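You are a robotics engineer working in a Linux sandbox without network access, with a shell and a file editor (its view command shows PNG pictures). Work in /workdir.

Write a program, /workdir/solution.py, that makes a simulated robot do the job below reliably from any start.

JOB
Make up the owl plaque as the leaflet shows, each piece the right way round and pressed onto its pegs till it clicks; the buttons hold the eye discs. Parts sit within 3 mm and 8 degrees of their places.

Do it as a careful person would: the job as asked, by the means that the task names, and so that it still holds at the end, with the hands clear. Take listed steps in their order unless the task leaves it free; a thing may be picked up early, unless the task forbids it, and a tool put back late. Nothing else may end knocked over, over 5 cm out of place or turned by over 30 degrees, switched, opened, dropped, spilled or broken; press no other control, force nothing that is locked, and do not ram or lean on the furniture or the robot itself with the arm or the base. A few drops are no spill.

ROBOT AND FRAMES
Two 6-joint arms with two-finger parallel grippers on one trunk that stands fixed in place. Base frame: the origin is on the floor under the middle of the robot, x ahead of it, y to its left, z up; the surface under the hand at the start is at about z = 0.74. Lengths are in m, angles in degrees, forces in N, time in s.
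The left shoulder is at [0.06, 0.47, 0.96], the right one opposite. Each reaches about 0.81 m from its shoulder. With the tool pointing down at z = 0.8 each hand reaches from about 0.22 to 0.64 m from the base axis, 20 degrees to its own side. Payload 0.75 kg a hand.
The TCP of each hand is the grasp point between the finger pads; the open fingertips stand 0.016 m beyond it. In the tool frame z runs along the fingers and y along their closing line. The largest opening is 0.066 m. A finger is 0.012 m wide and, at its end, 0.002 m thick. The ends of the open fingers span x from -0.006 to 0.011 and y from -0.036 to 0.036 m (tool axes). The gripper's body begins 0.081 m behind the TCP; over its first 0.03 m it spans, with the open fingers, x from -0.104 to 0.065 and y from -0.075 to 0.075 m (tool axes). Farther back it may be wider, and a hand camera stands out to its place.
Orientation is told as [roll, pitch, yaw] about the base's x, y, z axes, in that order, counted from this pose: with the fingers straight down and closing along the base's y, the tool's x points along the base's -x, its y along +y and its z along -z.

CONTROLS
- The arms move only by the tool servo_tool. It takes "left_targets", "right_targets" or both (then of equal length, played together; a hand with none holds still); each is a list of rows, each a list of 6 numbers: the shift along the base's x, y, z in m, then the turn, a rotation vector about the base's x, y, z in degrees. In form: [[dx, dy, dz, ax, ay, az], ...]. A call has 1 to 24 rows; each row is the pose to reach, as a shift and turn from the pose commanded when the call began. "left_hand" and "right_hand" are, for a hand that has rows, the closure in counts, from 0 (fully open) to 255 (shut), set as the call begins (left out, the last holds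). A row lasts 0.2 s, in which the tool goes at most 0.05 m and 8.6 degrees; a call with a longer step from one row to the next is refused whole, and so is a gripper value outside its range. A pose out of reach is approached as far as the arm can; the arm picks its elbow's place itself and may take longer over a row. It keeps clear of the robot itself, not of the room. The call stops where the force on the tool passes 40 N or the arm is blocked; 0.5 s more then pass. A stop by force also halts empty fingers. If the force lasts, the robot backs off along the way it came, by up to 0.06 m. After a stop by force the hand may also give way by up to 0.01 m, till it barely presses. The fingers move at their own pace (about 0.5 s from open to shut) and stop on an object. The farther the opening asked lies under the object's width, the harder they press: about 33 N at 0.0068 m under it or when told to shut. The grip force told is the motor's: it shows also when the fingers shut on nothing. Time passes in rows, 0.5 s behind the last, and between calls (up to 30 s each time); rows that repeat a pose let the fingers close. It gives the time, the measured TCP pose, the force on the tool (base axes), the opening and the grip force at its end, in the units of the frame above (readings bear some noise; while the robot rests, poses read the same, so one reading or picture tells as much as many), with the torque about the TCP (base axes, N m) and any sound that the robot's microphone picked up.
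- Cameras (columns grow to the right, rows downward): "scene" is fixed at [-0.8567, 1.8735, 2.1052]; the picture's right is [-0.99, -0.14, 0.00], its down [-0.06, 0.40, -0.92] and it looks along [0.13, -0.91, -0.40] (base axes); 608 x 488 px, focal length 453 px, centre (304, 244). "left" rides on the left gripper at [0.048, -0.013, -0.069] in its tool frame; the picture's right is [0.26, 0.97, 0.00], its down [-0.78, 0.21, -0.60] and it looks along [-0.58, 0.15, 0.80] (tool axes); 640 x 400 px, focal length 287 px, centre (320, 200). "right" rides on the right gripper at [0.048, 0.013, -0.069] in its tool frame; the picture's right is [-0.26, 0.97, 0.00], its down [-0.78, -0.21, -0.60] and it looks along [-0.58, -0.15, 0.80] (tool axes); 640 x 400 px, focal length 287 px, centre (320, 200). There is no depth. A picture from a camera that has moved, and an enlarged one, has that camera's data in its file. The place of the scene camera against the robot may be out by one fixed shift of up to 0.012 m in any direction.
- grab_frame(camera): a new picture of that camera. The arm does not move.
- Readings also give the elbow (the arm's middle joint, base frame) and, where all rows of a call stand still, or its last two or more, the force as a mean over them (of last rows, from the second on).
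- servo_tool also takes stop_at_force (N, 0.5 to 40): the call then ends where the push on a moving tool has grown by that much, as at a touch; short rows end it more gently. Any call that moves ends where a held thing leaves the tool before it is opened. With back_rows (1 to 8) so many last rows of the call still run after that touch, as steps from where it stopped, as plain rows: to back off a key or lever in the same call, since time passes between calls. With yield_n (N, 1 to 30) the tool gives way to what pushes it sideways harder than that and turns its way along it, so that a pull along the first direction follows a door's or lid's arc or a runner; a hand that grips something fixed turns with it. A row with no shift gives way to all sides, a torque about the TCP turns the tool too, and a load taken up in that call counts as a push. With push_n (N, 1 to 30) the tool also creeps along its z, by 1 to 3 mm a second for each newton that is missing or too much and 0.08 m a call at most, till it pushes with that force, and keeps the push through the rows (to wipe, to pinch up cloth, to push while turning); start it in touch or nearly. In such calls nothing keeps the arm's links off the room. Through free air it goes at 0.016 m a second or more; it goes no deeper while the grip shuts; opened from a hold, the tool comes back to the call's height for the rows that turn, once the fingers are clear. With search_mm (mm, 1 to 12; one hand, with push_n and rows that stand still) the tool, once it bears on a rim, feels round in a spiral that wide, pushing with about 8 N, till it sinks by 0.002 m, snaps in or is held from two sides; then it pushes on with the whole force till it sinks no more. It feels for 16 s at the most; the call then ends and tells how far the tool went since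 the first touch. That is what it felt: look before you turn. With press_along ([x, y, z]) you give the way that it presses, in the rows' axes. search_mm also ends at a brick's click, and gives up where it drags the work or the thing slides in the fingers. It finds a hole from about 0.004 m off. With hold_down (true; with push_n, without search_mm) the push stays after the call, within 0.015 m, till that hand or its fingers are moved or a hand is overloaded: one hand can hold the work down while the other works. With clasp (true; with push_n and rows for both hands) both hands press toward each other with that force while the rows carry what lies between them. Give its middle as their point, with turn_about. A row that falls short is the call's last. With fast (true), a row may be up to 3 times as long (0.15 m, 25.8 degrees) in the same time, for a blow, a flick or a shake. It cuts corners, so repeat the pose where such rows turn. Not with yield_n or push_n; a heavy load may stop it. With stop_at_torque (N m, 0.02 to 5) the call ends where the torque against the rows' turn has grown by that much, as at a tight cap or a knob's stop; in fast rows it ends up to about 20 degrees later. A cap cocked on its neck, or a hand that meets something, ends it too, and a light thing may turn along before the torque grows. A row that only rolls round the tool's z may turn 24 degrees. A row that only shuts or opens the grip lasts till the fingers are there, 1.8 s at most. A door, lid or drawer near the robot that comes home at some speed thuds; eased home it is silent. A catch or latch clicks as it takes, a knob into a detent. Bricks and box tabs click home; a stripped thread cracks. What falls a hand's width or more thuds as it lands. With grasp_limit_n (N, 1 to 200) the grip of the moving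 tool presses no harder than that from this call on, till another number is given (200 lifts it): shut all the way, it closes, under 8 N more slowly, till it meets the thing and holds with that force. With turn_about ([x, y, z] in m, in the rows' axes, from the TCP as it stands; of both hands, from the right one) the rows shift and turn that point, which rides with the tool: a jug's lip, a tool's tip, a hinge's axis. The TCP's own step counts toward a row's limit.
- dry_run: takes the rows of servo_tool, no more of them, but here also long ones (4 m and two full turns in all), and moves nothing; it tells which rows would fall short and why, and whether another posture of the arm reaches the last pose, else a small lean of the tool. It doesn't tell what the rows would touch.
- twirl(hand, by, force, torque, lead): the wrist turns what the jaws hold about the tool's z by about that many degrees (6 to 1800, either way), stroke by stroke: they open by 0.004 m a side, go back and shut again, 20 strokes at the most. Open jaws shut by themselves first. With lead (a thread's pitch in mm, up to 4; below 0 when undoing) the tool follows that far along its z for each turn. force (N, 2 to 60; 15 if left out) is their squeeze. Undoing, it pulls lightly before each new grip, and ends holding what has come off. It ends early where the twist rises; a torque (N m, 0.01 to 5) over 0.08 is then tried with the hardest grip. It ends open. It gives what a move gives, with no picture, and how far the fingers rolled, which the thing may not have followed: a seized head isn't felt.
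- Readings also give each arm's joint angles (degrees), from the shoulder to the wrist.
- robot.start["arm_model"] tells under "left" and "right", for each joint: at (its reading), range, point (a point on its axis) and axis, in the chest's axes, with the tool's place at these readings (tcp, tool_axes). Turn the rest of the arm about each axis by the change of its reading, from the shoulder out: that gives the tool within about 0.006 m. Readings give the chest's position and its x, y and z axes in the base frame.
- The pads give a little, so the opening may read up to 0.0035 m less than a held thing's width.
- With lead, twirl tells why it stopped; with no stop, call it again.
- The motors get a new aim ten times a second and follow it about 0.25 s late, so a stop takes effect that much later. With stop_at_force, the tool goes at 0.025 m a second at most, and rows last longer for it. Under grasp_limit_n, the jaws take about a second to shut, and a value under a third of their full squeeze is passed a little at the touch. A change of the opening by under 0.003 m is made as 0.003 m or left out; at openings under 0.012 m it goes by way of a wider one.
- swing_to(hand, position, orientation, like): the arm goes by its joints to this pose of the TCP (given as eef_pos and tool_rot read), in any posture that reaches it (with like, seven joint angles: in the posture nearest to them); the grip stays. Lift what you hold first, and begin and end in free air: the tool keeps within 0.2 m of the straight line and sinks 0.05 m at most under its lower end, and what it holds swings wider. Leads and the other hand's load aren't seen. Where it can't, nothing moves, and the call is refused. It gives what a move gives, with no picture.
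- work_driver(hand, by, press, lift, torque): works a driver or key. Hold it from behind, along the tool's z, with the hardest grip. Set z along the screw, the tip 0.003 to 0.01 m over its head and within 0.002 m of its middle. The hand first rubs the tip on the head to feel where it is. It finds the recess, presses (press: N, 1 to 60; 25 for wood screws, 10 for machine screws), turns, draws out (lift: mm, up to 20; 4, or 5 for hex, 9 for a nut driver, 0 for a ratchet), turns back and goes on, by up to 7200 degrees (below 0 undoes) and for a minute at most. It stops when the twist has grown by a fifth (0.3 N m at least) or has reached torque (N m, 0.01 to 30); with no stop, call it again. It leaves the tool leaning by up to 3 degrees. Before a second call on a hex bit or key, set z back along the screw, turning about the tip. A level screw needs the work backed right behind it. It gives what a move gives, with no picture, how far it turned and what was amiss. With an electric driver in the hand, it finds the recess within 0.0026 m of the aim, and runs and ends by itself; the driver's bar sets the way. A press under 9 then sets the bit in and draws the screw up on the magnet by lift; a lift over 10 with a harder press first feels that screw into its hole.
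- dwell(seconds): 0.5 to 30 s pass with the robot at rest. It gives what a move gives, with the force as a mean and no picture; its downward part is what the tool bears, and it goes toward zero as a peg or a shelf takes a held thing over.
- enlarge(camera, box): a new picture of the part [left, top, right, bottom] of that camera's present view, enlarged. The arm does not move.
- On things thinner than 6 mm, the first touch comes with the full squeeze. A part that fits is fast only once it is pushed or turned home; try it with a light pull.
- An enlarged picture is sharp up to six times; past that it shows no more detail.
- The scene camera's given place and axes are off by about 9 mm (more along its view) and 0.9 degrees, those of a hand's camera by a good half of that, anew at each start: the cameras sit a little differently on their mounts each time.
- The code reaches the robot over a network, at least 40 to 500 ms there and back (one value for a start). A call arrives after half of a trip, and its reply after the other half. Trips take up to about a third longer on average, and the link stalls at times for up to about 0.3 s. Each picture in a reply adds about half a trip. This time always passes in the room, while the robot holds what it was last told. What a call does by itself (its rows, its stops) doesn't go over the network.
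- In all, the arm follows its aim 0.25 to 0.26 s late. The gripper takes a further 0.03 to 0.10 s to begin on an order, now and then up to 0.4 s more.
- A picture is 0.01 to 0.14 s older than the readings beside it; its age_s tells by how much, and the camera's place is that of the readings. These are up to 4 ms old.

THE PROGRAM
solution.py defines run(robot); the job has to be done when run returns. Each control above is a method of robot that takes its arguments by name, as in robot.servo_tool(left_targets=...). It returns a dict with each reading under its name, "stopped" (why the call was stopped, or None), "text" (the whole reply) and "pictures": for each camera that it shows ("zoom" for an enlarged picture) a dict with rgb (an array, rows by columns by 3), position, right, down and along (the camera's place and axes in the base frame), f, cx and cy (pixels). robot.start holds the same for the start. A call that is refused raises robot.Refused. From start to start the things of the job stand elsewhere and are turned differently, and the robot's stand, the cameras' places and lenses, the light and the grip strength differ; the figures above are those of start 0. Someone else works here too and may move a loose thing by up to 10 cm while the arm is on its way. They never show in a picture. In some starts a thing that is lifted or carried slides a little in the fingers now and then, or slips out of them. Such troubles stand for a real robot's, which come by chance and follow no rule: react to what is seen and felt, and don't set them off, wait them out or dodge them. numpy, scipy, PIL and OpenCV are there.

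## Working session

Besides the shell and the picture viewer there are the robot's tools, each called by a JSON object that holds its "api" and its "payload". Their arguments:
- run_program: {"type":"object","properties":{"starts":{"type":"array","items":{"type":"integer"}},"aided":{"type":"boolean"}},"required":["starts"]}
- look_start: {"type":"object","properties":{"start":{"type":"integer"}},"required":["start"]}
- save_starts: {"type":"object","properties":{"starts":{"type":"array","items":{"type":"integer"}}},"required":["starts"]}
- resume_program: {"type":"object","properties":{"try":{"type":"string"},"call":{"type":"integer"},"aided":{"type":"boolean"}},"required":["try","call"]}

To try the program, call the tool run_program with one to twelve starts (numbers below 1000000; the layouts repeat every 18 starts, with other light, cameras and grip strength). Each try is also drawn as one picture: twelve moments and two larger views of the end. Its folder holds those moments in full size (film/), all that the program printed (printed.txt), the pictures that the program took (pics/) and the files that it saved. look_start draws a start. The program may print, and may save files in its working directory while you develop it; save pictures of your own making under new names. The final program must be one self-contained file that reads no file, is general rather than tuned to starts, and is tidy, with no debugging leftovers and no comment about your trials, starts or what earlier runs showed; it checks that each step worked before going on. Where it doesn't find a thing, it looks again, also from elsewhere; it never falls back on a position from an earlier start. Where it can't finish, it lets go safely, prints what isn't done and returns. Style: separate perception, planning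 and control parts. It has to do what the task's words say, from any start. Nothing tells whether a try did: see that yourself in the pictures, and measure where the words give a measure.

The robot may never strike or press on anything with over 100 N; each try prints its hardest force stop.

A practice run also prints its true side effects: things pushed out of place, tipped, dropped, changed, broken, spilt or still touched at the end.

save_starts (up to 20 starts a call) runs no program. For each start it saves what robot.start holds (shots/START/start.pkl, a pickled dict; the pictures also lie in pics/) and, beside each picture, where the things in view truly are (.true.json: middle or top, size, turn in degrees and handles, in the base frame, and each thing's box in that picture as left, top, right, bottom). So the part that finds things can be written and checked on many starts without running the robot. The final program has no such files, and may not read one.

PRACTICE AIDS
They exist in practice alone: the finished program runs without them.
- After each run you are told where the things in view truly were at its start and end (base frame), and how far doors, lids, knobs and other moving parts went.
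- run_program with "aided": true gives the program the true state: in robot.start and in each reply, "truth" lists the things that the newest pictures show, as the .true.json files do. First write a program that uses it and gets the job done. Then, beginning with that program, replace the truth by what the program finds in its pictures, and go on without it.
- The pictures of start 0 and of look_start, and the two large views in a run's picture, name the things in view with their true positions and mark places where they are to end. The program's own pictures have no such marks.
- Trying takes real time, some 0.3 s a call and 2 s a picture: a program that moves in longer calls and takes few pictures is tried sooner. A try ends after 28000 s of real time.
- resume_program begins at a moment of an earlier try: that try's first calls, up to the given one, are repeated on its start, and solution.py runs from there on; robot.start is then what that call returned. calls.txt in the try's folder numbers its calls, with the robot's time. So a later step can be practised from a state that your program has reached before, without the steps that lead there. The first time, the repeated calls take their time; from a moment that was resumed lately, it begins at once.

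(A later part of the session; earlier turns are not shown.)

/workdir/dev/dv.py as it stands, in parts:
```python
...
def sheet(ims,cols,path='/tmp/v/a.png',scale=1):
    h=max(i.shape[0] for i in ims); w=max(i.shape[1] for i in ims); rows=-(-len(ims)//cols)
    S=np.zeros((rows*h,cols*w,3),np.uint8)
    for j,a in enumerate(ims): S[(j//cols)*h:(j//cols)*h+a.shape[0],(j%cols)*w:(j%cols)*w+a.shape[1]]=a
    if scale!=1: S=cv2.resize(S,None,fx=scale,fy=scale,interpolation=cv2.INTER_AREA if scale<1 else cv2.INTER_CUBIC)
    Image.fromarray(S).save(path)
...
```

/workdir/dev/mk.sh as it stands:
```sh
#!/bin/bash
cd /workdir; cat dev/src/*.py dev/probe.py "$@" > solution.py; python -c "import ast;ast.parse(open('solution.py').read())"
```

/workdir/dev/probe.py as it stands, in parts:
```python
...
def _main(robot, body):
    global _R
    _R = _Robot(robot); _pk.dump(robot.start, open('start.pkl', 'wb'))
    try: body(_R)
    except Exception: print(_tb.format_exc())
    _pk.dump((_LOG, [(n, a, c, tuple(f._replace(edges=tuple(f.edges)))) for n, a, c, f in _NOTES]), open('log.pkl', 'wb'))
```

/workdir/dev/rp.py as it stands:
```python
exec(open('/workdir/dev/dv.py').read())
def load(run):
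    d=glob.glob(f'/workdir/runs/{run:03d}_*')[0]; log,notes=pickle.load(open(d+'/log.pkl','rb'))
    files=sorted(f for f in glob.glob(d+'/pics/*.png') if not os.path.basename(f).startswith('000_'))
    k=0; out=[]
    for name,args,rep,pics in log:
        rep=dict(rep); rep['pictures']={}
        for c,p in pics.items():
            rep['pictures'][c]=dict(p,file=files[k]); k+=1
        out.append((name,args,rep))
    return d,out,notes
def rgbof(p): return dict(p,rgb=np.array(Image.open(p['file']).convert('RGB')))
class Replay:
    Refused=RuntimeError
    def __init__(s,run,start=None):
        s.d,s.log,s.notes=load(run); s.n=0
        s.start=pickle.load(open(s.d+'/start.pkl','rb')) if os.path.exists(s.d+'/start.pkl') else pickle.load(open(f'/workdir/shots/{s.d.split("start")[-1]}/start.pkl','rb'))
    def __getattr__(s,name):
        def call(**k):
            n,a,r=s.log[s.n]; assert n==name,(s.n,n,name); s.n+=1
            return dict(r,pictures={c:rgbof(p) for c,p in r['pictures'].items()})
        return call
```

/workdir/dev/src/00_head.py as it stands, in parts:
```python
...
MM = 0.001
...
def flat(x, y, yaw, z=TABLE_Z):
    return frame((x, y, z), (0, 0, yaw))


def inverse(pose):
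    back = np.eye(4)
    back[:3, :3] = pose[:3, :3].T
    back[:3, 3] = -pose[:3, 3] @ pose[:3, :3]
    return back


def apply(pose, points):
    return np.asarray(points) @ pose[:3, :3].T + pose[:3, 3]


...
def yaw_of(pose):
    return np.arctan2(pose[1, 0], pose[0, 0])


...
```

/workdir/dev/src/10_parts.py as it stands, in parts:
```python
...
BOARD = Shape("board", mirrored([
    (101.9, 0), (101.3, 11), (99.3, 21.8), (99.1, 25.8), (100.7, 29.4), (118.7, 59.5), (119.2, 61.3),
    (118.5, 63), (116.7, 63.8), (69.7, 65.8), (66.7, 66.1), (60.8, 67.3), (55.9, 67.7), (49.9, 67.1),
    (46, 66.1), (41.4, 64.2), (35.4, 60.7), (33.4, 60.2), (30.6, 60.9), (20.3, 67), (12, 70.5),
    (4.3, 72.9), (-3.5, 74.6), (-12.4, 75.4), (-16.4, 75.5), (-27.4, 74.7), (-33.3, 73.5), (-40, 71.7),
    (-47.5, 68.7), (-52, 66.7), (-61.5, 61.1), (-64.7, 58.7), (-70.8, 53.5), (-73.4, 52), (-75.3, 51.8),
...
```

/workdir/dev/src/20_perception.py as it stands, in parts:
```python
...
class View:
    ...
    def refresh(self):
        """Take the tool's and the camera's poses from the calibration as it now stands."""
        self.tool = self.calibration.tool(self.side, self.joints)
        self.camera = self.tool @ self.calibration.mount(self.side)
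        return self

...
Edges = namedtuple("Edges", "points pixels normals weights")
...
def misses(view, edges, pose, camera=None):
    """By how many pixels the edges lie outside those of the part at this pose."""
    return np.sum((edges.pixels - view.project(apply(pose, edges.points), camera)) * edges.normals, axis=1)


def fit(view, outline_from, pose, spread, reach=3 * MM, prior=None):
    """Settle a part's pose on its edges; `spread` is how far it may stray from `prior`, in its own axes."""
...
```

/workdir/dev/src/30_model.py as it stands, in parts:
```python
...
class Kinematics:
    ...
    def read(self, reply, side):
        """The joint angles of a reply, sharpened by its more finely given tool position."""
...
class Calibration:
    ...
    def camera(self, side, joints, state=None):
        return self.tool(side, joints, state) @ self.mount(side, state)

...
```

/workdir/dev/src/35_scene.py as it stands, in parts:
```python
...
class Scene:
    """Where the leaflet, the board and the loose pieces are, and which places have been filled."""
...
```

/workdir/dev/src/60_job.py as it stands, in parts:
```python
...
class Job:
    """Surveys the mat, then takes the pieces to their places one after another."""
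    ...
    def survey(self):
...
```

View /workdir/runs/011_start3/film.png

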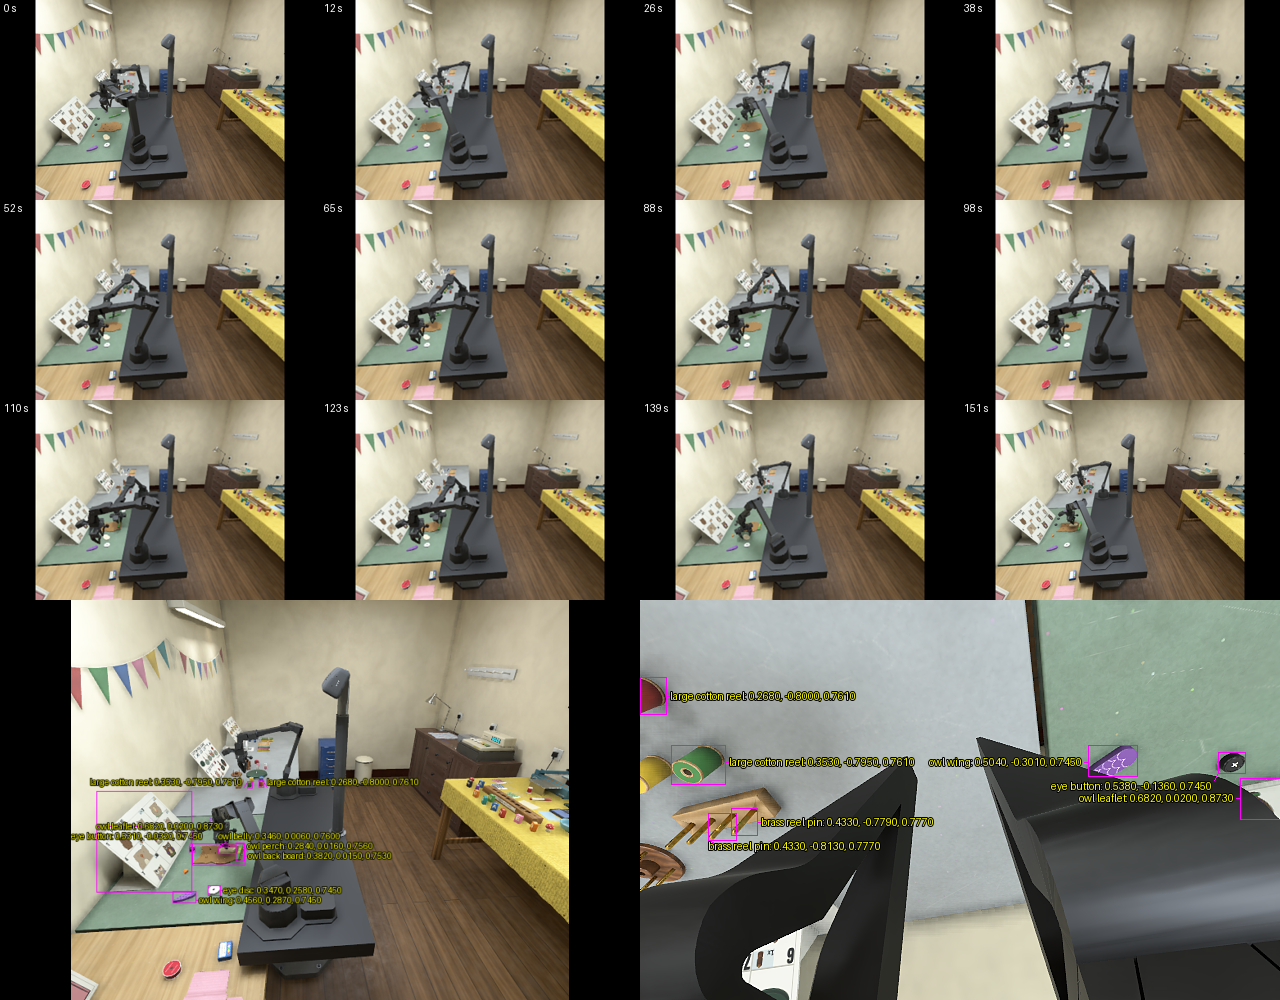

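```bash
cd /workdir; cat > dev/show.py <<'E'
exec(open('/workdir/dev/rp.py').read())
run=int(sys.argv[1]); d,log,notes=load(run); ims=[]
want=[int(a) for a in sys.argv[2:] if a.isdigit()]
for n in want:
    p=next(iter(log[n-1][2]['pictures'].values())); im=rgbof(p)['rgb'].copy()
    if 'raw' not in sys.argv:
      for m,name,cam,f in notes:
        if m==n:
            pose,edges=f[0],Edges(*f[1]); loc=apply(inverse(cam)@pose,edges.points); px=np.array([p['cx'],p['cy']])+p['f']*loc[:,:2]/loc[:,2:]
            w=edges.weights/max(edges.weights.max(),1e-9)
            for q,a in zip(px,w): cv2.circle(im,tuple(int(v) for v in (q-.5)*16),14,(0,255,255) if a>.5 else (255,0,0),-1,cv2.LINE_AA,4)
    if 'top' in sys.argv: im=im[:260]
    cv2.putText(im,str(n),(5,20),0,.7,(255,255,0),2); ims.append(im)
sheet(ims,2 if len(ims)>1 else 1)
E
cat > dev/tr.py <<'E'
exec(open('/workdir/dev/rp.py').read())
d,log,notes=load(int(sys.argv[1]))
for i,(n,a,r) in enumerate(log):
    if i+1>=int(sys.argv[2]) and i+1<=int(sys.argv[3]) and r.get('truth'):
        print(i+1,n,[(t['name'][4:],t['centre'],t['yaw'],t['foot_top_z']) for t in r['truth'] if any(k in t['name'] for k in sys.argv[4:])])
E
python dev/tr.py 11 52 103 perch board belly; python dev/show.py 11 52 54 71 73 76 95 97 100; python - <<'E'
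exec(open('/workdir/dev/rp.py').read())
d,log,notes=load(11)
print(log[72][2]['truth'][:2]); print(log[71][2].keys())
for i in range(95,103): print(i+1,log[i][0],log[i][2].get('left_gripper_width'),log[i][2].get('left_contact_force'),log[i][2].get('left_eef_pos'),log[i][2].get('clock'))
E
```

```text
52 grab_frame [('back board', [0.38, 0.012, 0.753], -90.0, [0.74, 0.766]), ('perch', [0.375, -0.178, 0.745], 29.0, [0.74, 0.751]), ('belly', [0.377, 0.163, 0.745], -141.0, [0.74, 0.751])]
53 servo_tool [('back board', [0.38, 0.012, 0.753], -90.0, [0.74, 0.766]), ('perch', [0.375, -0.178, 0.746], 29.0, [0.74, 0.752]), ('belly', [0.377, 0.163, 0.745], -141.0, [0.74, 0.751])]
54 grab_frame [('back board', [0.38, 0.012, 0.753], -90.0, [0.74, 0.766]), ('perch', [0.374, -0.178, 0.746], 29.0, [0.74, 0.752]), ('belly', [0.377, 0.163, 0.745], -141.0, [0.74, 0.751])]
55 servo_tool [('back board', [0.38, 0.012, 0.753], -90.0, [0.74, 0.766]), ('perch', [0.374, -0.177, 0.796], 29.0, [0.79, 0.802]), ('belly', [0.377, 0.163, 0.745], -141.0, [0.74, 0.751])]
56 servo_tool [('back board', [0.38, 0.012, 0.753], -90.0, [0.74, 0.766]), ('perch', [0.281, 0.012, 0.794], 90.0, [0.788, 0.8]), ('belly', [0.377, 0.163, 0.745], -141.0, [0.74, 0.751])]
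57 grab_frame [('back board', [0.38, 0.012, 0.753], -90.0, [0.74, 0.766]), ('perch', [0.281, 0.012, 0.794], 90.0, [0.788, 0.8]), ('belly', [0.377, 0.163, 0.745], -141.0, [0.74, 0.751])]
58 servo_tool [('back board', [0.38, 0.012, 0.753], -90.0, [0.74, 0.766]), ('perch', [0.285, 0.012, 0.779], 89.0, [0.773, 0.786]), ('belly', [0.377, 0.163, 0.745], -141.0, [0.74, 0.751])]
59 servo_tool [('back board', [0.38, 0.012, 0.753], -90.0, [0.74, 0.766]), ('perch', [0.283, 0.011, 0.778], 90.0, [0.772, 0.784]), ('belly', [0.377, 0.163, 0.745], -141.0, [0.74, 0.751])]
60 servo_tool [('back board', [0.38, 0.012, 0.753], -90.0, [0.74, 0.766]), ('perch', [0.283, 0.015, 0.779], 90.0, [0.773, 0.785]), ('belly', [0.377, 0.163, 0.745], -141.0, [0.74, 0.751])]
61 servo_tool [('back board', [0.38, 0.012, 0.753], -90.0, [0.74, 0.766]), ('perch', [0.282, 0.012, 0.779], 90.0, [0.773, 0.785]), ('belly', [0.377, 0.163, 0.745], -141.0, [0.74, 0.751])]
62 grab_frame [('back board', [0.38, 0.012, 0.753], -90.0, [0.74, 0.766]), ('perch', [0.283, 0.012, 0.779], 90.0, [0.773, 0.785]), ('belly', [0.377, 0.163, 0.745], -141.0, [0.74, 0.751])]
63 servo_tool [('back board', [0.38, 0.012, 0.753], -90.0, [0.74, 0.766]), ('perch', [0.283, 0.012, 0.768], 90.0, [0.762, 0.773]), ('belly', [0.377, 0.163, 0.745], -141.0, [0.74, 0.751])]
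64 grab_frame [('back board', [0.38, 0.012, 0.753], -90.0, [0.74, 0.766]), ('perch', [0.283, 0.012, 0.767], 90.0, [0.762, 0.773]), ('belly', [0.377, 0.163, 0.745], -141.0, [0.74, 0.751])]
65 servo_tool [('back board', [0.38, 0.012, 0.753], -90.0, [0.74, 0.766]), ('perch', [0.283, 0.013, 0.766], 90.0, [0.76, 0.771]), ('belly', [0.377, 0.163, 0.745], -141.0, [0.74, 0.751])]
66 servo_tool [('back board', [0.38, 0.012, 0.753], -90.0, [0.74, 0.766]), ('perch', [0.282, 0.012, 0.764], 90.0, [0.758, 0.77]), ('belly', [0.377, 0.163, 0.745], -141.0, [0.74, 0.751])]
67 servo_tool [('back board', [0.38, 0.012, 0.753], -90.0, [0.74, 0.766]), ('perch', [0.283, 0.015, 0.764], 89.0, [0.758, 0.77]), ('belly', [0.377, 0.163, 0.745], -141.0, [0.74, 0.751])]
68 servo_tool [('back board', [0.38, 0.012, 0.753], -90.0, [0.74, 0.766]), ('perch', [0.28, 0.011, 0.765], 90.0, [0.758, 0.771]), ('belly', [0.377, 0.163, 0.745], -141.0, [0.74, 0.751])]
69 servo_tool [('back board', [0.38, 0.012, 0.753], -90.0, [0.74, 0.766]), ('perch', [0.283, 0.013, 0.766], 90.0, [0.76, 0.771]), ('belly', [0.377, 0.163, 0.745], -141.0, [0.74, 0.751])]
70 servo_tool [('back board', [0.38, 0.012, 0.753], -90.0, [0.74, 0.766]), ('perch', [0.282, 0.012, 0.765], 90.0, [0.759, 0.771]), ('belly', [0.377, 0.163, 0.745], -141.0, [0.74, 0.751])]
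71 grab_frame [('back board', [0.38, 0.012, 0.753], -90.0, [0.74, 0.766]), ('perch', [0.282, 0.012, 0.765], 90.0, [0.759, 0.771]), ('belly', [0.377, 0.163, 0.745], -141.0, [0.74, 0.751])]
72 servo_tool [('back board', [0.382, 0.015, 0.753], -91.0, [0.74, 0.766]), ('perch', [0.283, 0.016, 0.756], 89.0, [0.75, 0.761]), ('belly', [0.377, 0.163, 0.745], -141.0, [0.74, 0.751])]
73 grab_frame [('back board', [0.382, 0.015, 0.753], -91.0, [0.74, 0.766]), ('perch', [0.283, 0.016, 0.756], 89.0, [0.75, 0.761]), ('belly', [0.377, 0.163, 0.745], -141.0, [0.74, 0.751])]
74 servo_tool [('back board', [0.382, 0.015, 0.753], -91.0, [0.74, 0.766]), ('perch', [0.284, 0.016, 0.756], 89.0, [0.75, 0.761]), ('belly', [0.377, 0.163, 0.745], -141.0, [0.74, 0.751])]
75 servo_tool [('back board', [0.382, 0.015, 0.753], -91.0, [0.74, 0.766]), ('perch', [0.284, 0.016, 0.756], 89.0, [0.75, 0.761]), ('belly', [0.377, 0.163, 0.745], -141.0, [0.74, 0.751])]
76 grab_frame [('back board', [0.382, 0.015, 0.753], -91.0, [0.74, 0.766]), ('perch', [0.284, 0.016, 0.756], 89.0, [0.75, 0.761]), ('belly', [0.377, 0.163, 0.745], -141.0, [0.74, 0.751])]
77 swing_to [('back board', [0.382, 0.015, 0.753], -91.0, [0.74, 0.766]), ('perch', [0.284, 0.016, 0.756], 89.0, [0.75, 0.761]), ('belly', [0.377, 0.163, 0.745], -141.0, [0.74, 0.751])]
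78 servo_tool [('back board', [0.382, 0.015, 0.753], -91.0, [0.74, 0.766]), ('perch', [0.284, 0.016, 0.756], 89.0, [0.75, 0.761]), ('belly', [0.377, 0.163, 0.745], -141.0, [0.74, 0.751])]
79 servo_tool [('back board', [0.382, 0.015, 0.753], -91.0, [0.74, 0.766]), ('perch', [0.284, 0.016, 0.756], 89.0, [0.75, 0.761]), ('belly', [0.377, 0.163, 0.745], -141.0, [0.74, 0.751])]
80 servo_tool [('back board', [0.382, 0.015, 0.753], -91.0, [0.74, 0.766]), ('perch', [0.284, 0.016, 0.756], 89.0, [0.75, 0.761]), ('belly', [0.377, 0.163, 0.745], -141.0, [0.74, 0.751])]
81 servo_tool [('back board', [0.382, 0.015, 0.753], -91.0, [0.74, 0.766]), ('perch', [0.284, 0.016, 0.756], 89.0, [0.75, 0.761]), ('belly', [0.377, 0.163, 0.745], -141.0, [0.74, 0.751])]
82 grab_frame [('back board', [0.382, 0.015, 0.753], -91.0, [0.74, 0.766]), ('perch', [0.284, 0.016, 0.756], 89.0, [0.75, 0.761]), ('belly', [0.377, 0.163, 0.745], -141.0, [0.74, 0.751])]
83 servo_tool [('back board', [0.382, 0.015, 0.753], -91.0, [0.74, 0.766]), ('perch', [0.284, 0.016, 0.756], 89.0, [0.75, 0.761]), ('belly', [0.377, 0.163, 0.745], -141.0, [0.74, 0.751])]
84 servo_tool [('back board', [0.382, 0.015, 0.753], -91.0, [0.74, 0.766]), ('perch', [0.284, 0.016, 0.756], 89.0, [0.75, 0.761]), ('belly', [0.377, 0.163, 0.745], -141.0, [0.74, 0.751])]
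85 servo_tool [('back board', [0.382, 0.015, 0.753], -91.0, [0.74, 0.766]), ('perch', [0.284, 0.016, 0.756], 89.0, [0.75, 0.761]), ('belly', [0.377, 0.163, 0.745], -141.0, [0.74, 0.751])]
86 servo_tool [('back board', [0.382, 0.015, 0.753], -91.0, [0.74, 0.766]), ('perch', [0.284, 0.016, 0.756], 89.0, [0.75, 0.761]), ('belly', [0.377, 0.163, 0.745], -141.0, [0.74, 0.751])]
87 grab_frame [('back board', [0.382, 0.015, 0.753], -91.0, [0.74, 0.766]), ('perch', [0.284, 0.016, 0.756], 89.0, [0.75, 0.761]), ('belly', [0.377, 0.163, 0.745], -141.0, [0.74, 0.751])]
88 servo_tool [('back board', [0.382, 0.015, 0.753], -91.0, [0.74, 0.766]), ('perch', [0.284, 0.016, 0.756], 89.0, [0.75, 0.761]), ('belly', [0.377, 0.163, 0.745], -141.0, [0.74, 0.751])]
89 grab_frame [('back board', [0.382, 0.015, 0.753], -91.0, [0.74, 0.766]), ('perch', [0.284, 0.016, 0.756], 89.0, [0.75, 0.761]), ('belly', [0.377, 0.163, 0.745], -141.0, [0.74, 0.751])]
90 servo_tool [('back board', [0.382, 0.015, 0.753], -91.0, [0.74, 0.766]), ('perch', [0.284, 0.016, 0.756], 89.0, [0.75, 0.761]), ('belly', [0.377, 0.163, 0.745], -141.0, [0.74, 0.751])]
91 servo_tool [('back board', [0.382, 0.015, 0.753], -91.0, [0.74, 0.766]), ('perch', [0.284, 0.016, 0.756], 89.0, [0.75, 0.761]), ('belly', [0.377, 0.163, 0.745], -141.0, [0.74, 0.751])]
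92 servo_tool [('back board', [0.382, 0.015, 0.753], -91.0, [0.74, 0.766]), ('perch', [0.284, 0.016, 0.756], 89.0, [0.75, 0.761]), ('belly', [0.377, 0.163, 0.745], -141.0, [0.74, 0.751])]
93 servo_tool [('back board', [0.382, 0.015, 0.753], -91.0, [0.74, 0.766]), ('perch', [0.284, 0.016, 0.756], 89.0, [0.75, 0.761]), ('belly', [0.377, 0.163, 0.745], -141.0, [0.74, 0.751])]
94 servo_tool [('back board', [0.382, 0.015, 0.753], -91.0, [0.74, 0.766]), ('perch', [0.284, 0.016, 0.756], 89.0, [0.75, 0.761]), ('belly', [0.377, 0.163, 0.745], -141.0, [0.74, 0.751])]
95 grab_frame [('back board', [0.382, 0.015, 0.753], -91.0, [0.74, 0.766]), ('perch', [0.284, 0.016, 0.756], 89.0, [0.75, 0.761]), ('belly', [0.377, 0.163, 0.745], -141.0, [0.74, 0.751])]
96 servo_tool [('back board', [0.382, 0.015, 0.753], -91.0, [0.74, 0.766]), ('perch', [0.284, 0.016, 0.756], 89.0, [0.75, 0.761]), ('belly', [0.379, 0.163, 0.746], -140.0, [0.74, 0.751])]
97 grab_frame [('back board', [0.382, 0.015, 0.753], -91.0, [0.74, 0.766]), ('perch', [0.284, 0.016, 0.756], 89.0, [0.75, 0.761]), ('belly', [0.379, 0.163, 0.746], -141.0, [0.74, 0.751])]
98 servo_tool [('back board', [0.382, 0.015, 0.753], -91.0, [0.74, 0.766]), ('perch', [0.284, 0.016, 0.756], 89.0, [0.75, 0.761]), ('belly', [0.378, 0.163, 0.796], -141.0, [0.79, 0.801])]
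99 servo_tool [('back board', [0.382, 0.015, 0.753], -91.0, [0.74, 0.766]), ('perch', [0.284, 0.016, 0.756], 89.0, [0.75, 0.761]), ('belly', [0.343, 0.016, 0.794], -90.0, [0.788, 0.801])]
100 grab_frame [('back board', [0.382, 0.015, 0.753], -91.0, [0.74, 0.766]), ('perch', [0.284, 0.016, 0.756], 89.0, [0.75, 0.761]), ('belly', [0.343, 0.016, 0.794], -90.0, [0.788, 0.801])]
101 servo_tool [('back board', [0.382, 0.015, 0.753], -91.0, [0.74, 0.766]), ('perch', [0.284, 0.016, 0.756], 89.0, [0.75, 0.761]), ('belly', [0.347, 0.016, 0.779], -90.0, [0.773, 0.785])]
102 servo_tool [('back board', [0.382, 0.015, 0.753], -91.0, [0.74, 0.766]), ('perch', [0.284, 0.016, 0.756], 89.0, [0.75, 0.761]), ('belly', [0.346, 0.017, 0.762], -90.0, [0.753, 0.771])]
103 servo_tool [('back board', [0.382, 0.015, 0.753], -91.0, [0.74, 0.766]), ('perch', [0.284, 0.016, 0.756], 89.0, [0.75, 0.761]), ('belly', [0.346, 0.006, 0.76], -87.0, [0.749, 0.771])]
[{'name': 'owl back board', 'centre': [0.382, 0.015, 0.753], 'size': [0.152, 0.223, 0.026], 'yaw': -91.0, 'tilt': 0, 'foot_top_z': [0.74, 0.766]}, {'name': 'eye disc', 'centre': [0.347, 0.258, 0.745], 'size': [0.046, 0.045, 0.01], 'yaw': -118.0, 'tilt': 0, 'foot_top_z': [0.74, 0.75]}]
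dict_keys(['stopped', 'text', 'clock', 'left_eef_pos', 'left_tool_rot', 'left_contact_force', 'left_mean force', 'left_torque', 'left_gripper_width', 'left_gripper_force', 'left_joint angles', 'left_elbow', 'right_eef_pos', 'right_tool_rot', 'right_contact_force', 'right_mean force', 'right_torque', 'right_gripper_width', 'right_gripper_force', 'right_joint angles', 'right_elbow', "right joints allow a turn about the tool's z of", 'chest position', 'chest axes', 'truth', 'pictures'])
96 servo_tool 0.0449 [-2.6, 2.6, 3.6] [0.3823, 0.1608, 0.7587] 144.2
97 grab_frame None None None None
98 servo_tool 0.0449 [1.1, -0.1, -5.3] [0.3823, 0.161, 0.8088] 145.8
99 servo_tool 0.0449 [-6.6, 9.4, 1.0] [0.3488, 0.0187, 0.8079] 147.8
100 grab_frame None None None None
101 servo_tool 0.0449 [-4.4, 7.5, 1.4] [0.352, 0.0178, 0.7927] 149.1
102 servo_tool 0.0449 [1.2, -2.1, 1.2] [0.348, 0.0204, 0.7895] 149.9
103 servo_tool 0.0 [3.0, -4.1, -0.2] [0.3469, 0.0194, 0.7901] 150.8
```

View /tmp/v/a.png

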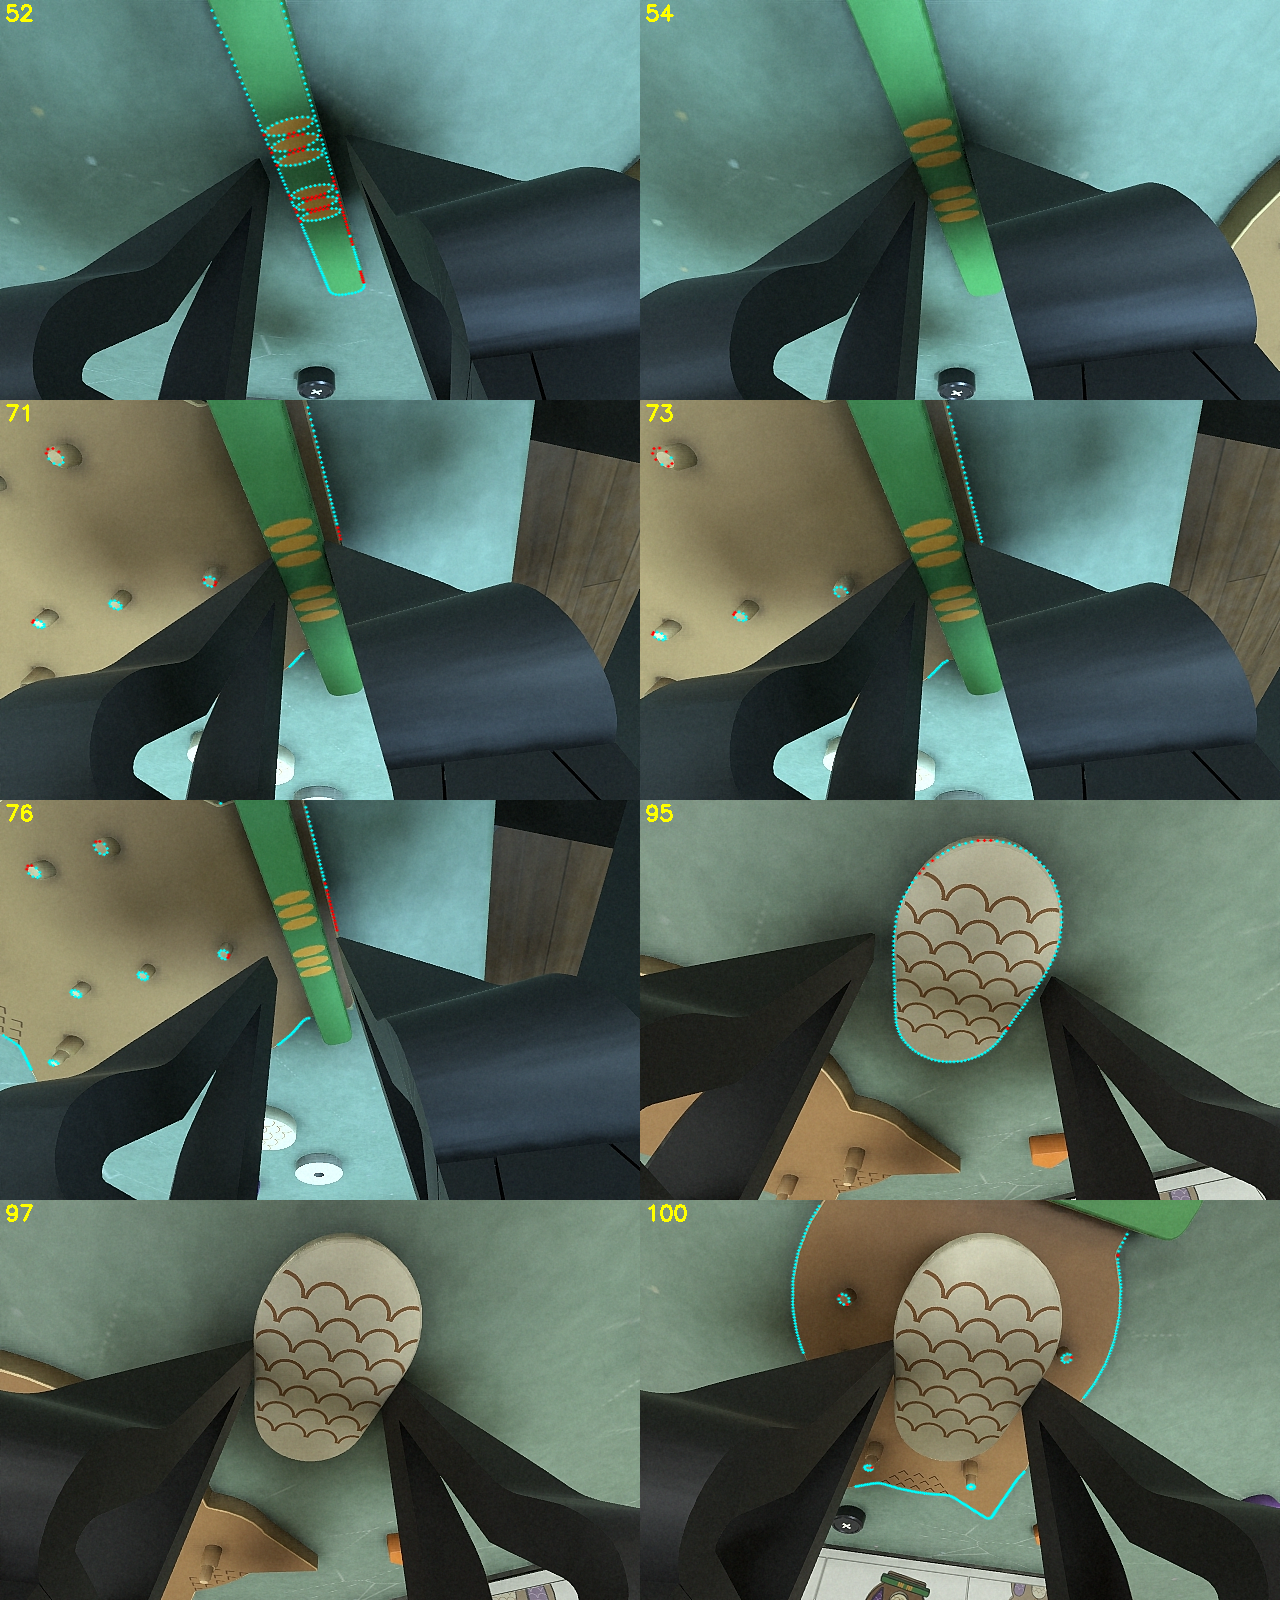

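```bash
cd /workdir; cat > dev/x2.py <<'E'
def _body(robot):
    def show(o):
        print({k: v for k, v in o.items() if k.startswith('right_') and 'joint' not in k and 'elbow' not in k}, [k for k in o if not k.startswith(('left', 'right', 'chest'))])
        print('   ', [(t['name'][4:], t['centre'], t['yaw'], t['foot_top_z']) for t in o['truth'] if 'perch' in t['name'] or 'board' in t['name']])
    robot.grab_frame(camera='right')
    for f in (18, 22, 26, 30):
        show(robot.servo_tool(right_targets=[[0]*6]*8, push_n=f, press_along=[0, 0, -1]))
    robot.grab_frame(camera='right')
    for k in range(8):
        show(robot.servo_tool(right_targets=[[0, 0, .004, 0, 0, 0]]))
    robot.grab_frame(camera='right')
def run(robot): _main(robot, _body)
E
dev/mk.sh dev/x2.py; sed -n 70,74p runs/011_start3/calls.txt
```

```text
70 115.9 s servo_tool
71 116.0 s grab_frame
72 118.3 s servo_tool
73 118.4 s grab_frame
74 120.1 s servo_tool
```

{"api": "resume_program", "payload": {"try": "011_start3", "call": 72, "aided": true}}

```text
start 3: the program ran to its end; ended at 134 s after 15 calls; force stops 0; side effects: owl perch is still touched; picture: runs/012_start3/film.png
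truly, at the start (base frame, m): owl back board middle [0.38, 0.012, 0.753], turned -90.0 degrees; eye disc middle [0.347, 0.258, 0.745], turned -118.0 degrees; eye disc middle [0.292, -0.271, 0.745], turned 53.0 degrees; owl perch middle [0.375, -0.178, 0.745], turned 29.0 degrees; owl belly middle [0.377, 0.163, 0.745], turned -141.0 degrees; owl beak middle [0.505, 0.134, 0.745], turned -177.0 degrees; owl wing middle [0.456, 0.287, 0.745], turned 118.0 degrees; owl wing middle [0.504, -0.301, 0.745], turned 28.0 degrees; eye button middle [0.538, -0.136, 0.745], turned -1.0 degrees; eye button middle [0.531, -0.032, 0.745], turned -179.0 degrees
truly, at the end (base frame, m): owl back board middle [0.383, 0.018, 0.753], turned -90.0 degrees; eye disc middle [0.347, 0.258, 0.745], turned -118.0 degrees; eye disc middle [0.292, -0.271, 0.745], turned 53.0 degrees; owl perch middle [0.284, 0.019, 0.756], turned 90.0 degrees; owl belly middle [0.377, 0.163, 0.745], turned -141.0 degrees; owl beak middle [0.505, 0.134, 0.745], turned -177.0 degrees; owl wing middle [0.456, 0.287, 0.745], turned 118.0 degrees; bead box middle [0.238, 0.535, 0.749], turned -82.0 degrees; ribbon reel middle [0.388, 0.585, 0.749], turned -110.0 degrees; pink mailer right inner wall middle [0.266, 0.626, 0.741], turned to 0.0 degrees (shut 90.0, open 0.0); pink mailer right wall top middle [0.266, 0.66, 0.741], turned to 0.0 degrees (shut 90.0, open 0.0); pink mailer right outer wall middle [0.266, 0.695, 0.741], turned to -0.0 degrees (shut 90.0, open 0.0); pink mailer right front ear middle [0.176, 0.704, 0.741], turned to -0.0 degrees (shut 90.0, open 0.0); owl leaflet middle [0.682, 0.02, 0.873], turned -90.0 degrees; pink mailer right lid wing middle [0.446, 0.715, 0.741], turned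 to 0.0 degrees (shut 90.0, open 0.0)
truly, parts that move: pink mailer right inner wall turns from 90 (shut) to 0 (open) degrees: 0 at the start, 0 to 0 on the way, 0 at the end; pink mailer right wall top turns from 90 (shut) to 0 (open) degrees: 0 at the start, 0 to 0 on the way, 0 at the end; pink mailer right outer wall turns from 90 (shut) to 0 (open) degrees: -0 at the start, -0 to -0 on the way, -0 at the end; pink mailer right front ear turns from 90 (shut) to 0 (open) degrees: -0 at the start, -0 to -0 on the way, -0 at the end; pink mailer right lid wing turns from 90 (shut) to 0 (open) degrees: 0 at the start, 0 to 0 on the way, 0 at the end
pped', 'text', 'clock', 'truth', 'pictures']
    [('back board', [0.385, 0.022, 0.753], -91.0, [0.74, 0.766]), ('perch', [0.287, 0.024, 0.755], 89.0, [0.75, 0.761])]
{'right_eef_pos': [0.2794, 0.0413, 0.7641], 'right_tool_rot': [-3.7, -4.5, 88.4], 'right_contact_force': [-1.7, -5.6, 19.8], 'right_torque': [-0.01, 0.08, 0.02], 'right_gripper_width': 0.015, 'right_gripper_force': 32.8} ['stopped', 'text', 'clock', 'truth', 'pictures']
    [('back board', [0.385, 0.022, 0.753], -91.0, [0.74, 0.766]), ('perch', [0.287, 0.024, 0.756], 89.0, [0.75, 0.761])]
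{'right_eef_pos': [0.2794, 0.0413, 0.7642], 'right_tool_rot': [-3.7, -4.5, 88.4], 'right_contact_force': [0.3, -2.5, 15.6], 'right_torque': [0.09, 0.01, 0.0], 'right_gripper_width': 0.015, 'right_gripper_force': 33.2} ['stopped', 'text', 'clock', 'truth', 'pictures']
    [('back board', [0.385, 0.022, 0.753], -91.0, [0.74, 0.766]), ('perch', [0.287, 0.024, 0.756], 89.0, [0.75, 0.761])]
{'right_eef_pos': [0.2786, 0.0404, 0.764], 'right_tool_rot': [-3.6, -4.3, 88.4], 'right_contact_force': [0.4, 3.8, 10.2], 'right_torque': [0.28, -0.13, 0.02], 'right_gripper_width': 0.015, 'right_gripper_force': 33.3} ['stopped', 'text', 'clock', 'truth', 'pictures']
    [('back board', [0.385, 0.022, 0.753], -91.0, [0.74, 0.766]), ('perch', [0.286, 0.023, 0.756], 89.0, [0.75, 0.761])]
{'right_eef_pos': [0.2782, 0.0386, 0.7641], 'right_tool_rot': [-3.4, -3.7, 88.5], 'right_contact_force': [1.1, 1.4, 8.2], 'right_torque': [0.26, -0.11, 0.04], 'right_gripper_width': 0.015, 'right_gripper_force': 32.6} ['stopped', 'text', 'clock', 'truth', 'pictures']
    [('back board', [0.384, 0.021, 0.753], -90.0, [0.74, 0.766]), ('perch', [0.286, 0.021, 0.756], 90.0, [0.75, 0.761])]
{'right_eef_pos': [0.2779, 0.0379, 0.7639], 'right_tool_rot': [-3.3, -3.5, 88.5], 'right_contact_force': [2.9, 6.6, 4.9], 'right_torque': [0.32, -0.16, 0.03], 'right_gripper_width': 0.015, 'right_gripper_force': 32.9} ['stopped', 'text', 'clock', 'truth', 'pictures']
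    [('back board', [0.384, 0.02, 0.753], -90.0, [0.74, 0.766]), ('perch', [0.285, 0.02, 0.756], 90.0, [0.75, 0.761])]
{'right_eef_pos': [0.2772, 0.0363, 0.7638], 'right_tool_rot': [-3.1, -3.0, 88.5], 'right_contact_force': [2.9, 7.5, 4.4], 'right_torque': [0.32, -0.2, 0.02], 'right_gripper_width': 0.015, 'right_gripper_force': 32.9} ['stopped', 'text', 'clock', 'truth', 'pictures']
    [('back board', [0.383, 0.018, 0.753], -90.0, [0.74, 0.766]), ('perch', [0.284, 0.019, 0.756], 90.0, [0.75, 0.761])]
```

```bash
cd /workdir; cut -c1-330 runs/012_start3/printed.txt | head -12
```

```text
{'right_eef_pos': [0.2768, 0.0342, 0.7663], 'right_tool_rot': [-3.2, -2.9, 88.4], 'right_contact_force': [-5.0, -12.1, 19.7], 'right_mean force': [-3.96, -9.94, 18.85], 'right_torque': [-0.32, 0.04, -0.01], 'right_gripper_width': 0.015, 'right_gripper_force': 32.7} ['stopped', 'text', 'clock', 'truth', 'pictures']
    [('back board', [0.382, 0.016, 0.753], -91.0, [0.74, 0.766]), ('perch', [0.284, 0.017, 0.756], 89.0, [0.75, 0.761])]
{'right_eef_pos': [0.2774, 0.0362, 0.7663], 'right_tool_rot': [-3.4, -3.4, 88.4], 'right_contact_force': [-3.3, -9.1, 24.1], 'right_mean force': [-3.97, -9.35, 21.4], 'right_torque': [-0.49, 0.16, -0.01], 'right_gripper_width': 0.015, 'right_gripper_force': 32.8} ['stopped', 'text', 'clock', 'truth', 'pictures']
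    [('back board', [0.383, 0.018, 0.753], -91.0, [0.74, 0.766]), ('perch', [0.285, 0.019, 0.755], 89.0, [0.75, 0.761])]
{'right_eef_pos': [0.2784, 0.0388, 0.7652], 'right_tool_rot': [-3.5, -4.0, 88.4], 'right_contact_force': [-3.6, -12.4, 26.7], 'right_mean force': [-5.17, -12.44, 26.03], 'right_torque': [-0.53, 0.16, -0.04], 'right_gripper_width': 0.015, 'right_gripper_force': 33.2} ['stopped', 'text', 'clock', 'truth', 'pictures']
    [('back board', [0.384, 0.02, 0.753], -91.0, [0.74, 0.766]), ('perch', [0.286, 0.021, 0.755], 89.0, [0.75, 0.761])]
{'right_eef_pos': [0.2794, 0.0411, 0.764], 'right_tool_rot': [-3.7, -4.5, 88.4], 'right_contact_force': [-5.5, -15.0, 34.5], 'right_mean force': [-5.77, -14.15, 31.36], 'right_torque': [-0.73, 0.39, -0.05], 'right_gripper_width': 0.015, 'right_gripper_force': 32.9} ['stopped', 'text', 'clock', 'truth', 'pictures']
    [('back board', [0.385, 0.022, 0.753], -91.0, [0.74, 0.766]), ('perch', [0.287, 0.023, 0.755], 89.0, [0.75, 0.761])]
{'right_eef_pos': [0.2794, 0.0413, 0.764], 'right_tool_rot': [-3.7, -4.6, 88.4], 'right_contact_force': [-6.3, -14.9, 30.3], 'right_torque': [-0.28, 0.18, 0.02], 'right_gripper_width': 0.015, 'right_gripper_force': 33.2} ['stopped', 'text', 'clock', 'truth', 'pictures']
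    [('back board', [0.385, 0.022, 0.753], -91.0, [0.74, 0.766]), ('perch', [0.287, 0.024, 0.755], 89.0, [0.75, 0.761])]
{'right_eef_pos': [0.2794, 0.0413, 0.7641], 'right_tool_rot': [-3.7, -4.5, 88.4], 'right_contact_force': [-5.0, -11.8, 25.0], 'right_torque': [-0.13, 0.11, -0.01], 'right_gripper_width': 0.015, 'right_gripper_force': 32.5} ['stopped', 'text', 'clock', 'truth', 'pictures']
    [('back board', [0.385, 0.022, 0.753], -91.0, [0.74, 0.766]), ('perch', [0.287, 0.024, 0.755], 89.0, [0.75, 0.761])]
```

```bash
cd /workdir; cat > /tmp/t4.py <<'E'
exec(open('dev/rp.py').read())
from scipy.optimize import least_squares
R=Replay(11); job=Job(R); views=[]
old=Scene.see_board
def sb(s,v,c=()):
    views.append(v); return old(s,v,c)
Scene.see_board=sb
job.survey()
B=job.scene.board; obs=[]
for i,v in enumerate(views):
    v.refresh(); f=fit(v,BOARD.seen_from,B,[.01]*3+[.03]*3,3*MM)
    if f.agreement<.8 or f.seen<.5: continue
    v=copy.copy(v); v.camera=B@inverse(f.pose)@v.camera
    for k,t in enumerate(job.scene.loose):
        g=fit(v,t.shape.seen_from,t.pose,[.01,.01,.005,.01,.01,.1],4*MM)
        if g.seen>.7 and g.agreement>.7: obs.append((k,v,g)); print(i,t.shape.name,(g.pose[:3,3]-[0,0,.74])/MM,round(g.agreement,2), 'dist',round(np.linalg.norm(v.camera[:3,3]-g.pose[:3,3]),3))
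for k,t in enumerate(job.scene.loose):
    o=[(v,g) for kk,v,g in obs if kk==k]
    if len(o)<2: continue
    def res(x): 
        P=flat(x[0],x[1],x[3],x[2]); return np.concatenate([misses(v,g.edges._replace(points=g.edges.points*[x[4],x[4],1]),P)*np.sqrt(g.edges.weights) for v,g in o])
    r=least_squares(res,[*t.pose[:3,3],yaw_of(t.pose),1]); print(t.shape.name,len(o),'z',(r.x[2]-.74)/MM,'scale',r.x[4])
for s in range(0,54,9):
  for t in json.load(open(glob.glob(f'shots/{s}/pics/*left.true.json')[0]))['things']:
    if 'owl' in t['name'] or 'eye' in t['name']: print(t['name'],t['size'],t['foot_top_z'],end=' | ')
  print()
E
python /tmp/t4.py; python - <<'E'
exec(open('/workdir/dev/rp.py').read())
d,log,notes=load(11)
g=lambda n: rgbof(next(iter(log[n-1][2]['pictures'].values())))['rgb']
up=lambda a:cv2.resize(a,None,fx=4,fy=4,interpolation=cv2.INTER_CUBIC)
sheet([up(g(97)[260:400,170:330]),up(g(100)[10:150,380:540]),up(g(73)[20:160,0:160]),up(g(76)[0:140,200:360])],2)
E
```

```text
2 beak [506.77 127.64  -0.92] 0.94 dist 0.427
2 eye disc [351.33 254.15  -2.25] 0.99 dist 0.421
2 belly [379.53 158.79  -1.01] 0.99 dist 0.385
2 eye button [533.21 -39.06  -5.96] 0.9 dist 0.442
2 perch [ 371.82 -182.03   -4.82] 0.72 dist 0.426
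3 beak [507.82 128.22  -2.08] 0.97 dist 0.305
3 eye button [ 539.21 -145.99   -5.87] 0.71 dist 0.366
4 eye disc [351.3  254.16  -2.07] 0.97 dist 0.321
4 belly [379.66 160.11  -2.22] 1.0 dist 0.246
5 eye disc [ 286.22 -271.82   -2.12] 0.98 dist 0.376
5 eye button [ 538.65 -146.38   -5.21] 0.82 dist 0.317
5 perch [ 370.93 -181.99   -2.86] 0.71 dist 0.295
9 eye disc [ 285.6  -271.17   -0.64] 1.0 dist 0.428
9 belly [379.87 158.35  -1.02] 0.99 dist 0.426
9 eye button [ 538.82 -143.71   -6.73] 0.99 dist 0.453
9 eye button [533.36 -37.88  -6.69] 0.99 dist 0.44
9 perch [ 371.31 -181.14   -3.68] 0.72 dist 0.398
10 beak [508.01 128.84  -2.91] 0.91 dist 0.328
11 perch [ 370.71 -182.75   -3.26] 0.74 dist 0.277
12 beak [508.18 129.69  -3.19] 0.88 dist 0.29
12 eye disc [351.41 252.91  -1.5 ] 0.99 dist 0.355
12 belly [379.71 158.39  -0.9 ] 0.99 dist 0.279
13 beak [507.96 128.47  -1.52] 0.91 dist 0.289
eye disc 2 z -2.6602991371317275 scale 1.00589882897562
beak 5 z -0.8066276788741833 scale 0.9840693062569588
eye disc 3 z -2.065164441461098 scale 1.0020965401338189
belly 4 z -1.1354105483347698 scale 0.997056717280466
eye button 3 z -0.6297961591158474 scale 0.9592430851507041
eye button 2 z -0.7915795576106666 scale 0.9618066062743454
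perch 4 z -1.0571816201139228 scale 0.9869515873103482
owl back board [0.152, 0.223, 0.026] [0.74, 0.766] | eye disc [0.046, 0.045, 0.01] [0.74, 0.75] | eye disc [0.046, 0.045, 0.01] [0.74, 0.75] | owl belly [0.048, 0.08, 0.011] [0.74, 0.751] | owl wing [0.028, 0.084, 0.011] [0.74, 0.751] | owl wing [0.028, 0.084, 0.011] [0.74, 0.751] | eye button [0.026, 0.026, 0.01] [0.74, 0.75] | eye button [0.026, 0.026, 0.01] [0.74, 0.75] | owl leaflet [0.42, 0.193, 0.265] [0.74, 1.005] | 
owl back board [0.152, 0.223, 0.026] [0.74, 0.766] | eye disc [0.046, 0.045, 0.01] [0.74, 0.75] | eye disc [0.046, 0.045, 0.01] [0.74, 0.75] | owl perch [0.13, 0.016, 0.011] [0.74, 0.751] | owl belly [0.048, 0.08, 0.011] [0.74, 0.751] | owl beak [0.021, 0.026, 0.011] [0.74, 0.751] | owl wing [0.028, 0.084, 0.011] [0.74, 0.751] | owl wing [0.028, 0.084, 0.011] [0.74, 0.751] | eye button [0.026, 0.026, 0.01] [0.74, 0.75] | eye button [0.026, 0.026, 0.01] [0.74, 0.75] | owl leaflet [0.42, 0.193, 0.265] [0.74, 1.005] | 
owl back board [0.152, 0.223, 0.026] [0.74, 0.766] | eye disc [0.046, 0.045, 0.01] [0.74, 0.75] | eye disc [0.046, 0.045, 0.01] [0.74, 0.75] | owl perch [0.13, 0.016, 0.011] [0.74, 0.751] | owl belly [0.048, 0.08, 0.011] [0.74, 0.751] | owl wing [0.028, 0.084, 0.011] [0.74, 0.751] | owl wing [0.028, 0.084, 0.011] [0.74, 0.751] | eye button [0.026, 0.026, 0.01] [0.74, 0.75] | eye button [0.026, 0.026, 0.01] [0.74, 0.75] | owl leaflet [0.42, 0.193, 0.265] [0.74, 1.005] | 
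owl back board [0.152, 0.223, 0.026] [0.74, 0.766] | eye disc [0.046, 0.045, 0.01] [0.74, 0.75] | eye disc [0.046, 0.045, 0.01] [0.74, 0.75] | owl perch [0.13, 0.016, 0.011] [0.74, 0.751] | owl belly [0.048, 0.08, 0.011] [0.74, 0.751] | owl beak [0.021, 0.026, 0.011] [0.74, 0.751] | owl wing [0.028, 0.084, 0.011] [0.74, 0.751] | owl wing [0.028, 0.084, 0.011] [0.74, 0.751] | eye button [0.026, 0.026, 0.01] [0.74, 0.75] | eye button [0.026, 0.026, 0.01] [0.74, 0.75] | owl leaflet [0.42, 0.193, 0.265] [0.74, 1.005] | 
owl back board [0.152, 0.223, 0.026] [0.74, 0.766] | eye disc [0.046, 0.045, 0.01] [0.74, 0.75] | eye disc [0.046, 0.045, 0.01] [0.74, 0.75] | owl belly [0.048, 0.08, 0.011] [0.74, 0.751] | owl wing [0.028, 0.084, 0.011] [0.74, 0.751] | owl wing [0.028, 0.084, 0.011] [0.74, 0.751] | eye button [0.026, 0.026, 0.01] [0.74, 0.75] | eye button [0.026, 0.026, 0.01] [0.74, 0.75] | owl leaflet [0.42, 0.193, 0.265] [0.74, 1.005] | 
owl back board [0.152, 0.223, 0.026] [0.74, 0.766] | eye disc [0.046, 0.045, 0.01] [0.74, 0.75] | eye disc [0.046, 0.045, 0.01] [0.74, 0.75] | owl perch [0.13, 0.016, 0.011] [0.74, 0.751] | owl belly [0.048, 0.08, 0.011] [0.74, 0.751] | owl beak [0.021, 0.026, 0.011] [0.74, 0.751] | owl wing [0.028, 0.084, 0.011] [0.74, 0.751] | owl wing [0.028, 0.084, 0.011] [0.74, 0.751] | eye button [0.026, 0.026, 0.01] [0.74, 0.75] | eye button [0.026, 0.026, 0.01] [0.74, 0.75] | owl leaflet [0.42, 0.193, 0.265] [0.74, 1.005] | 
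```

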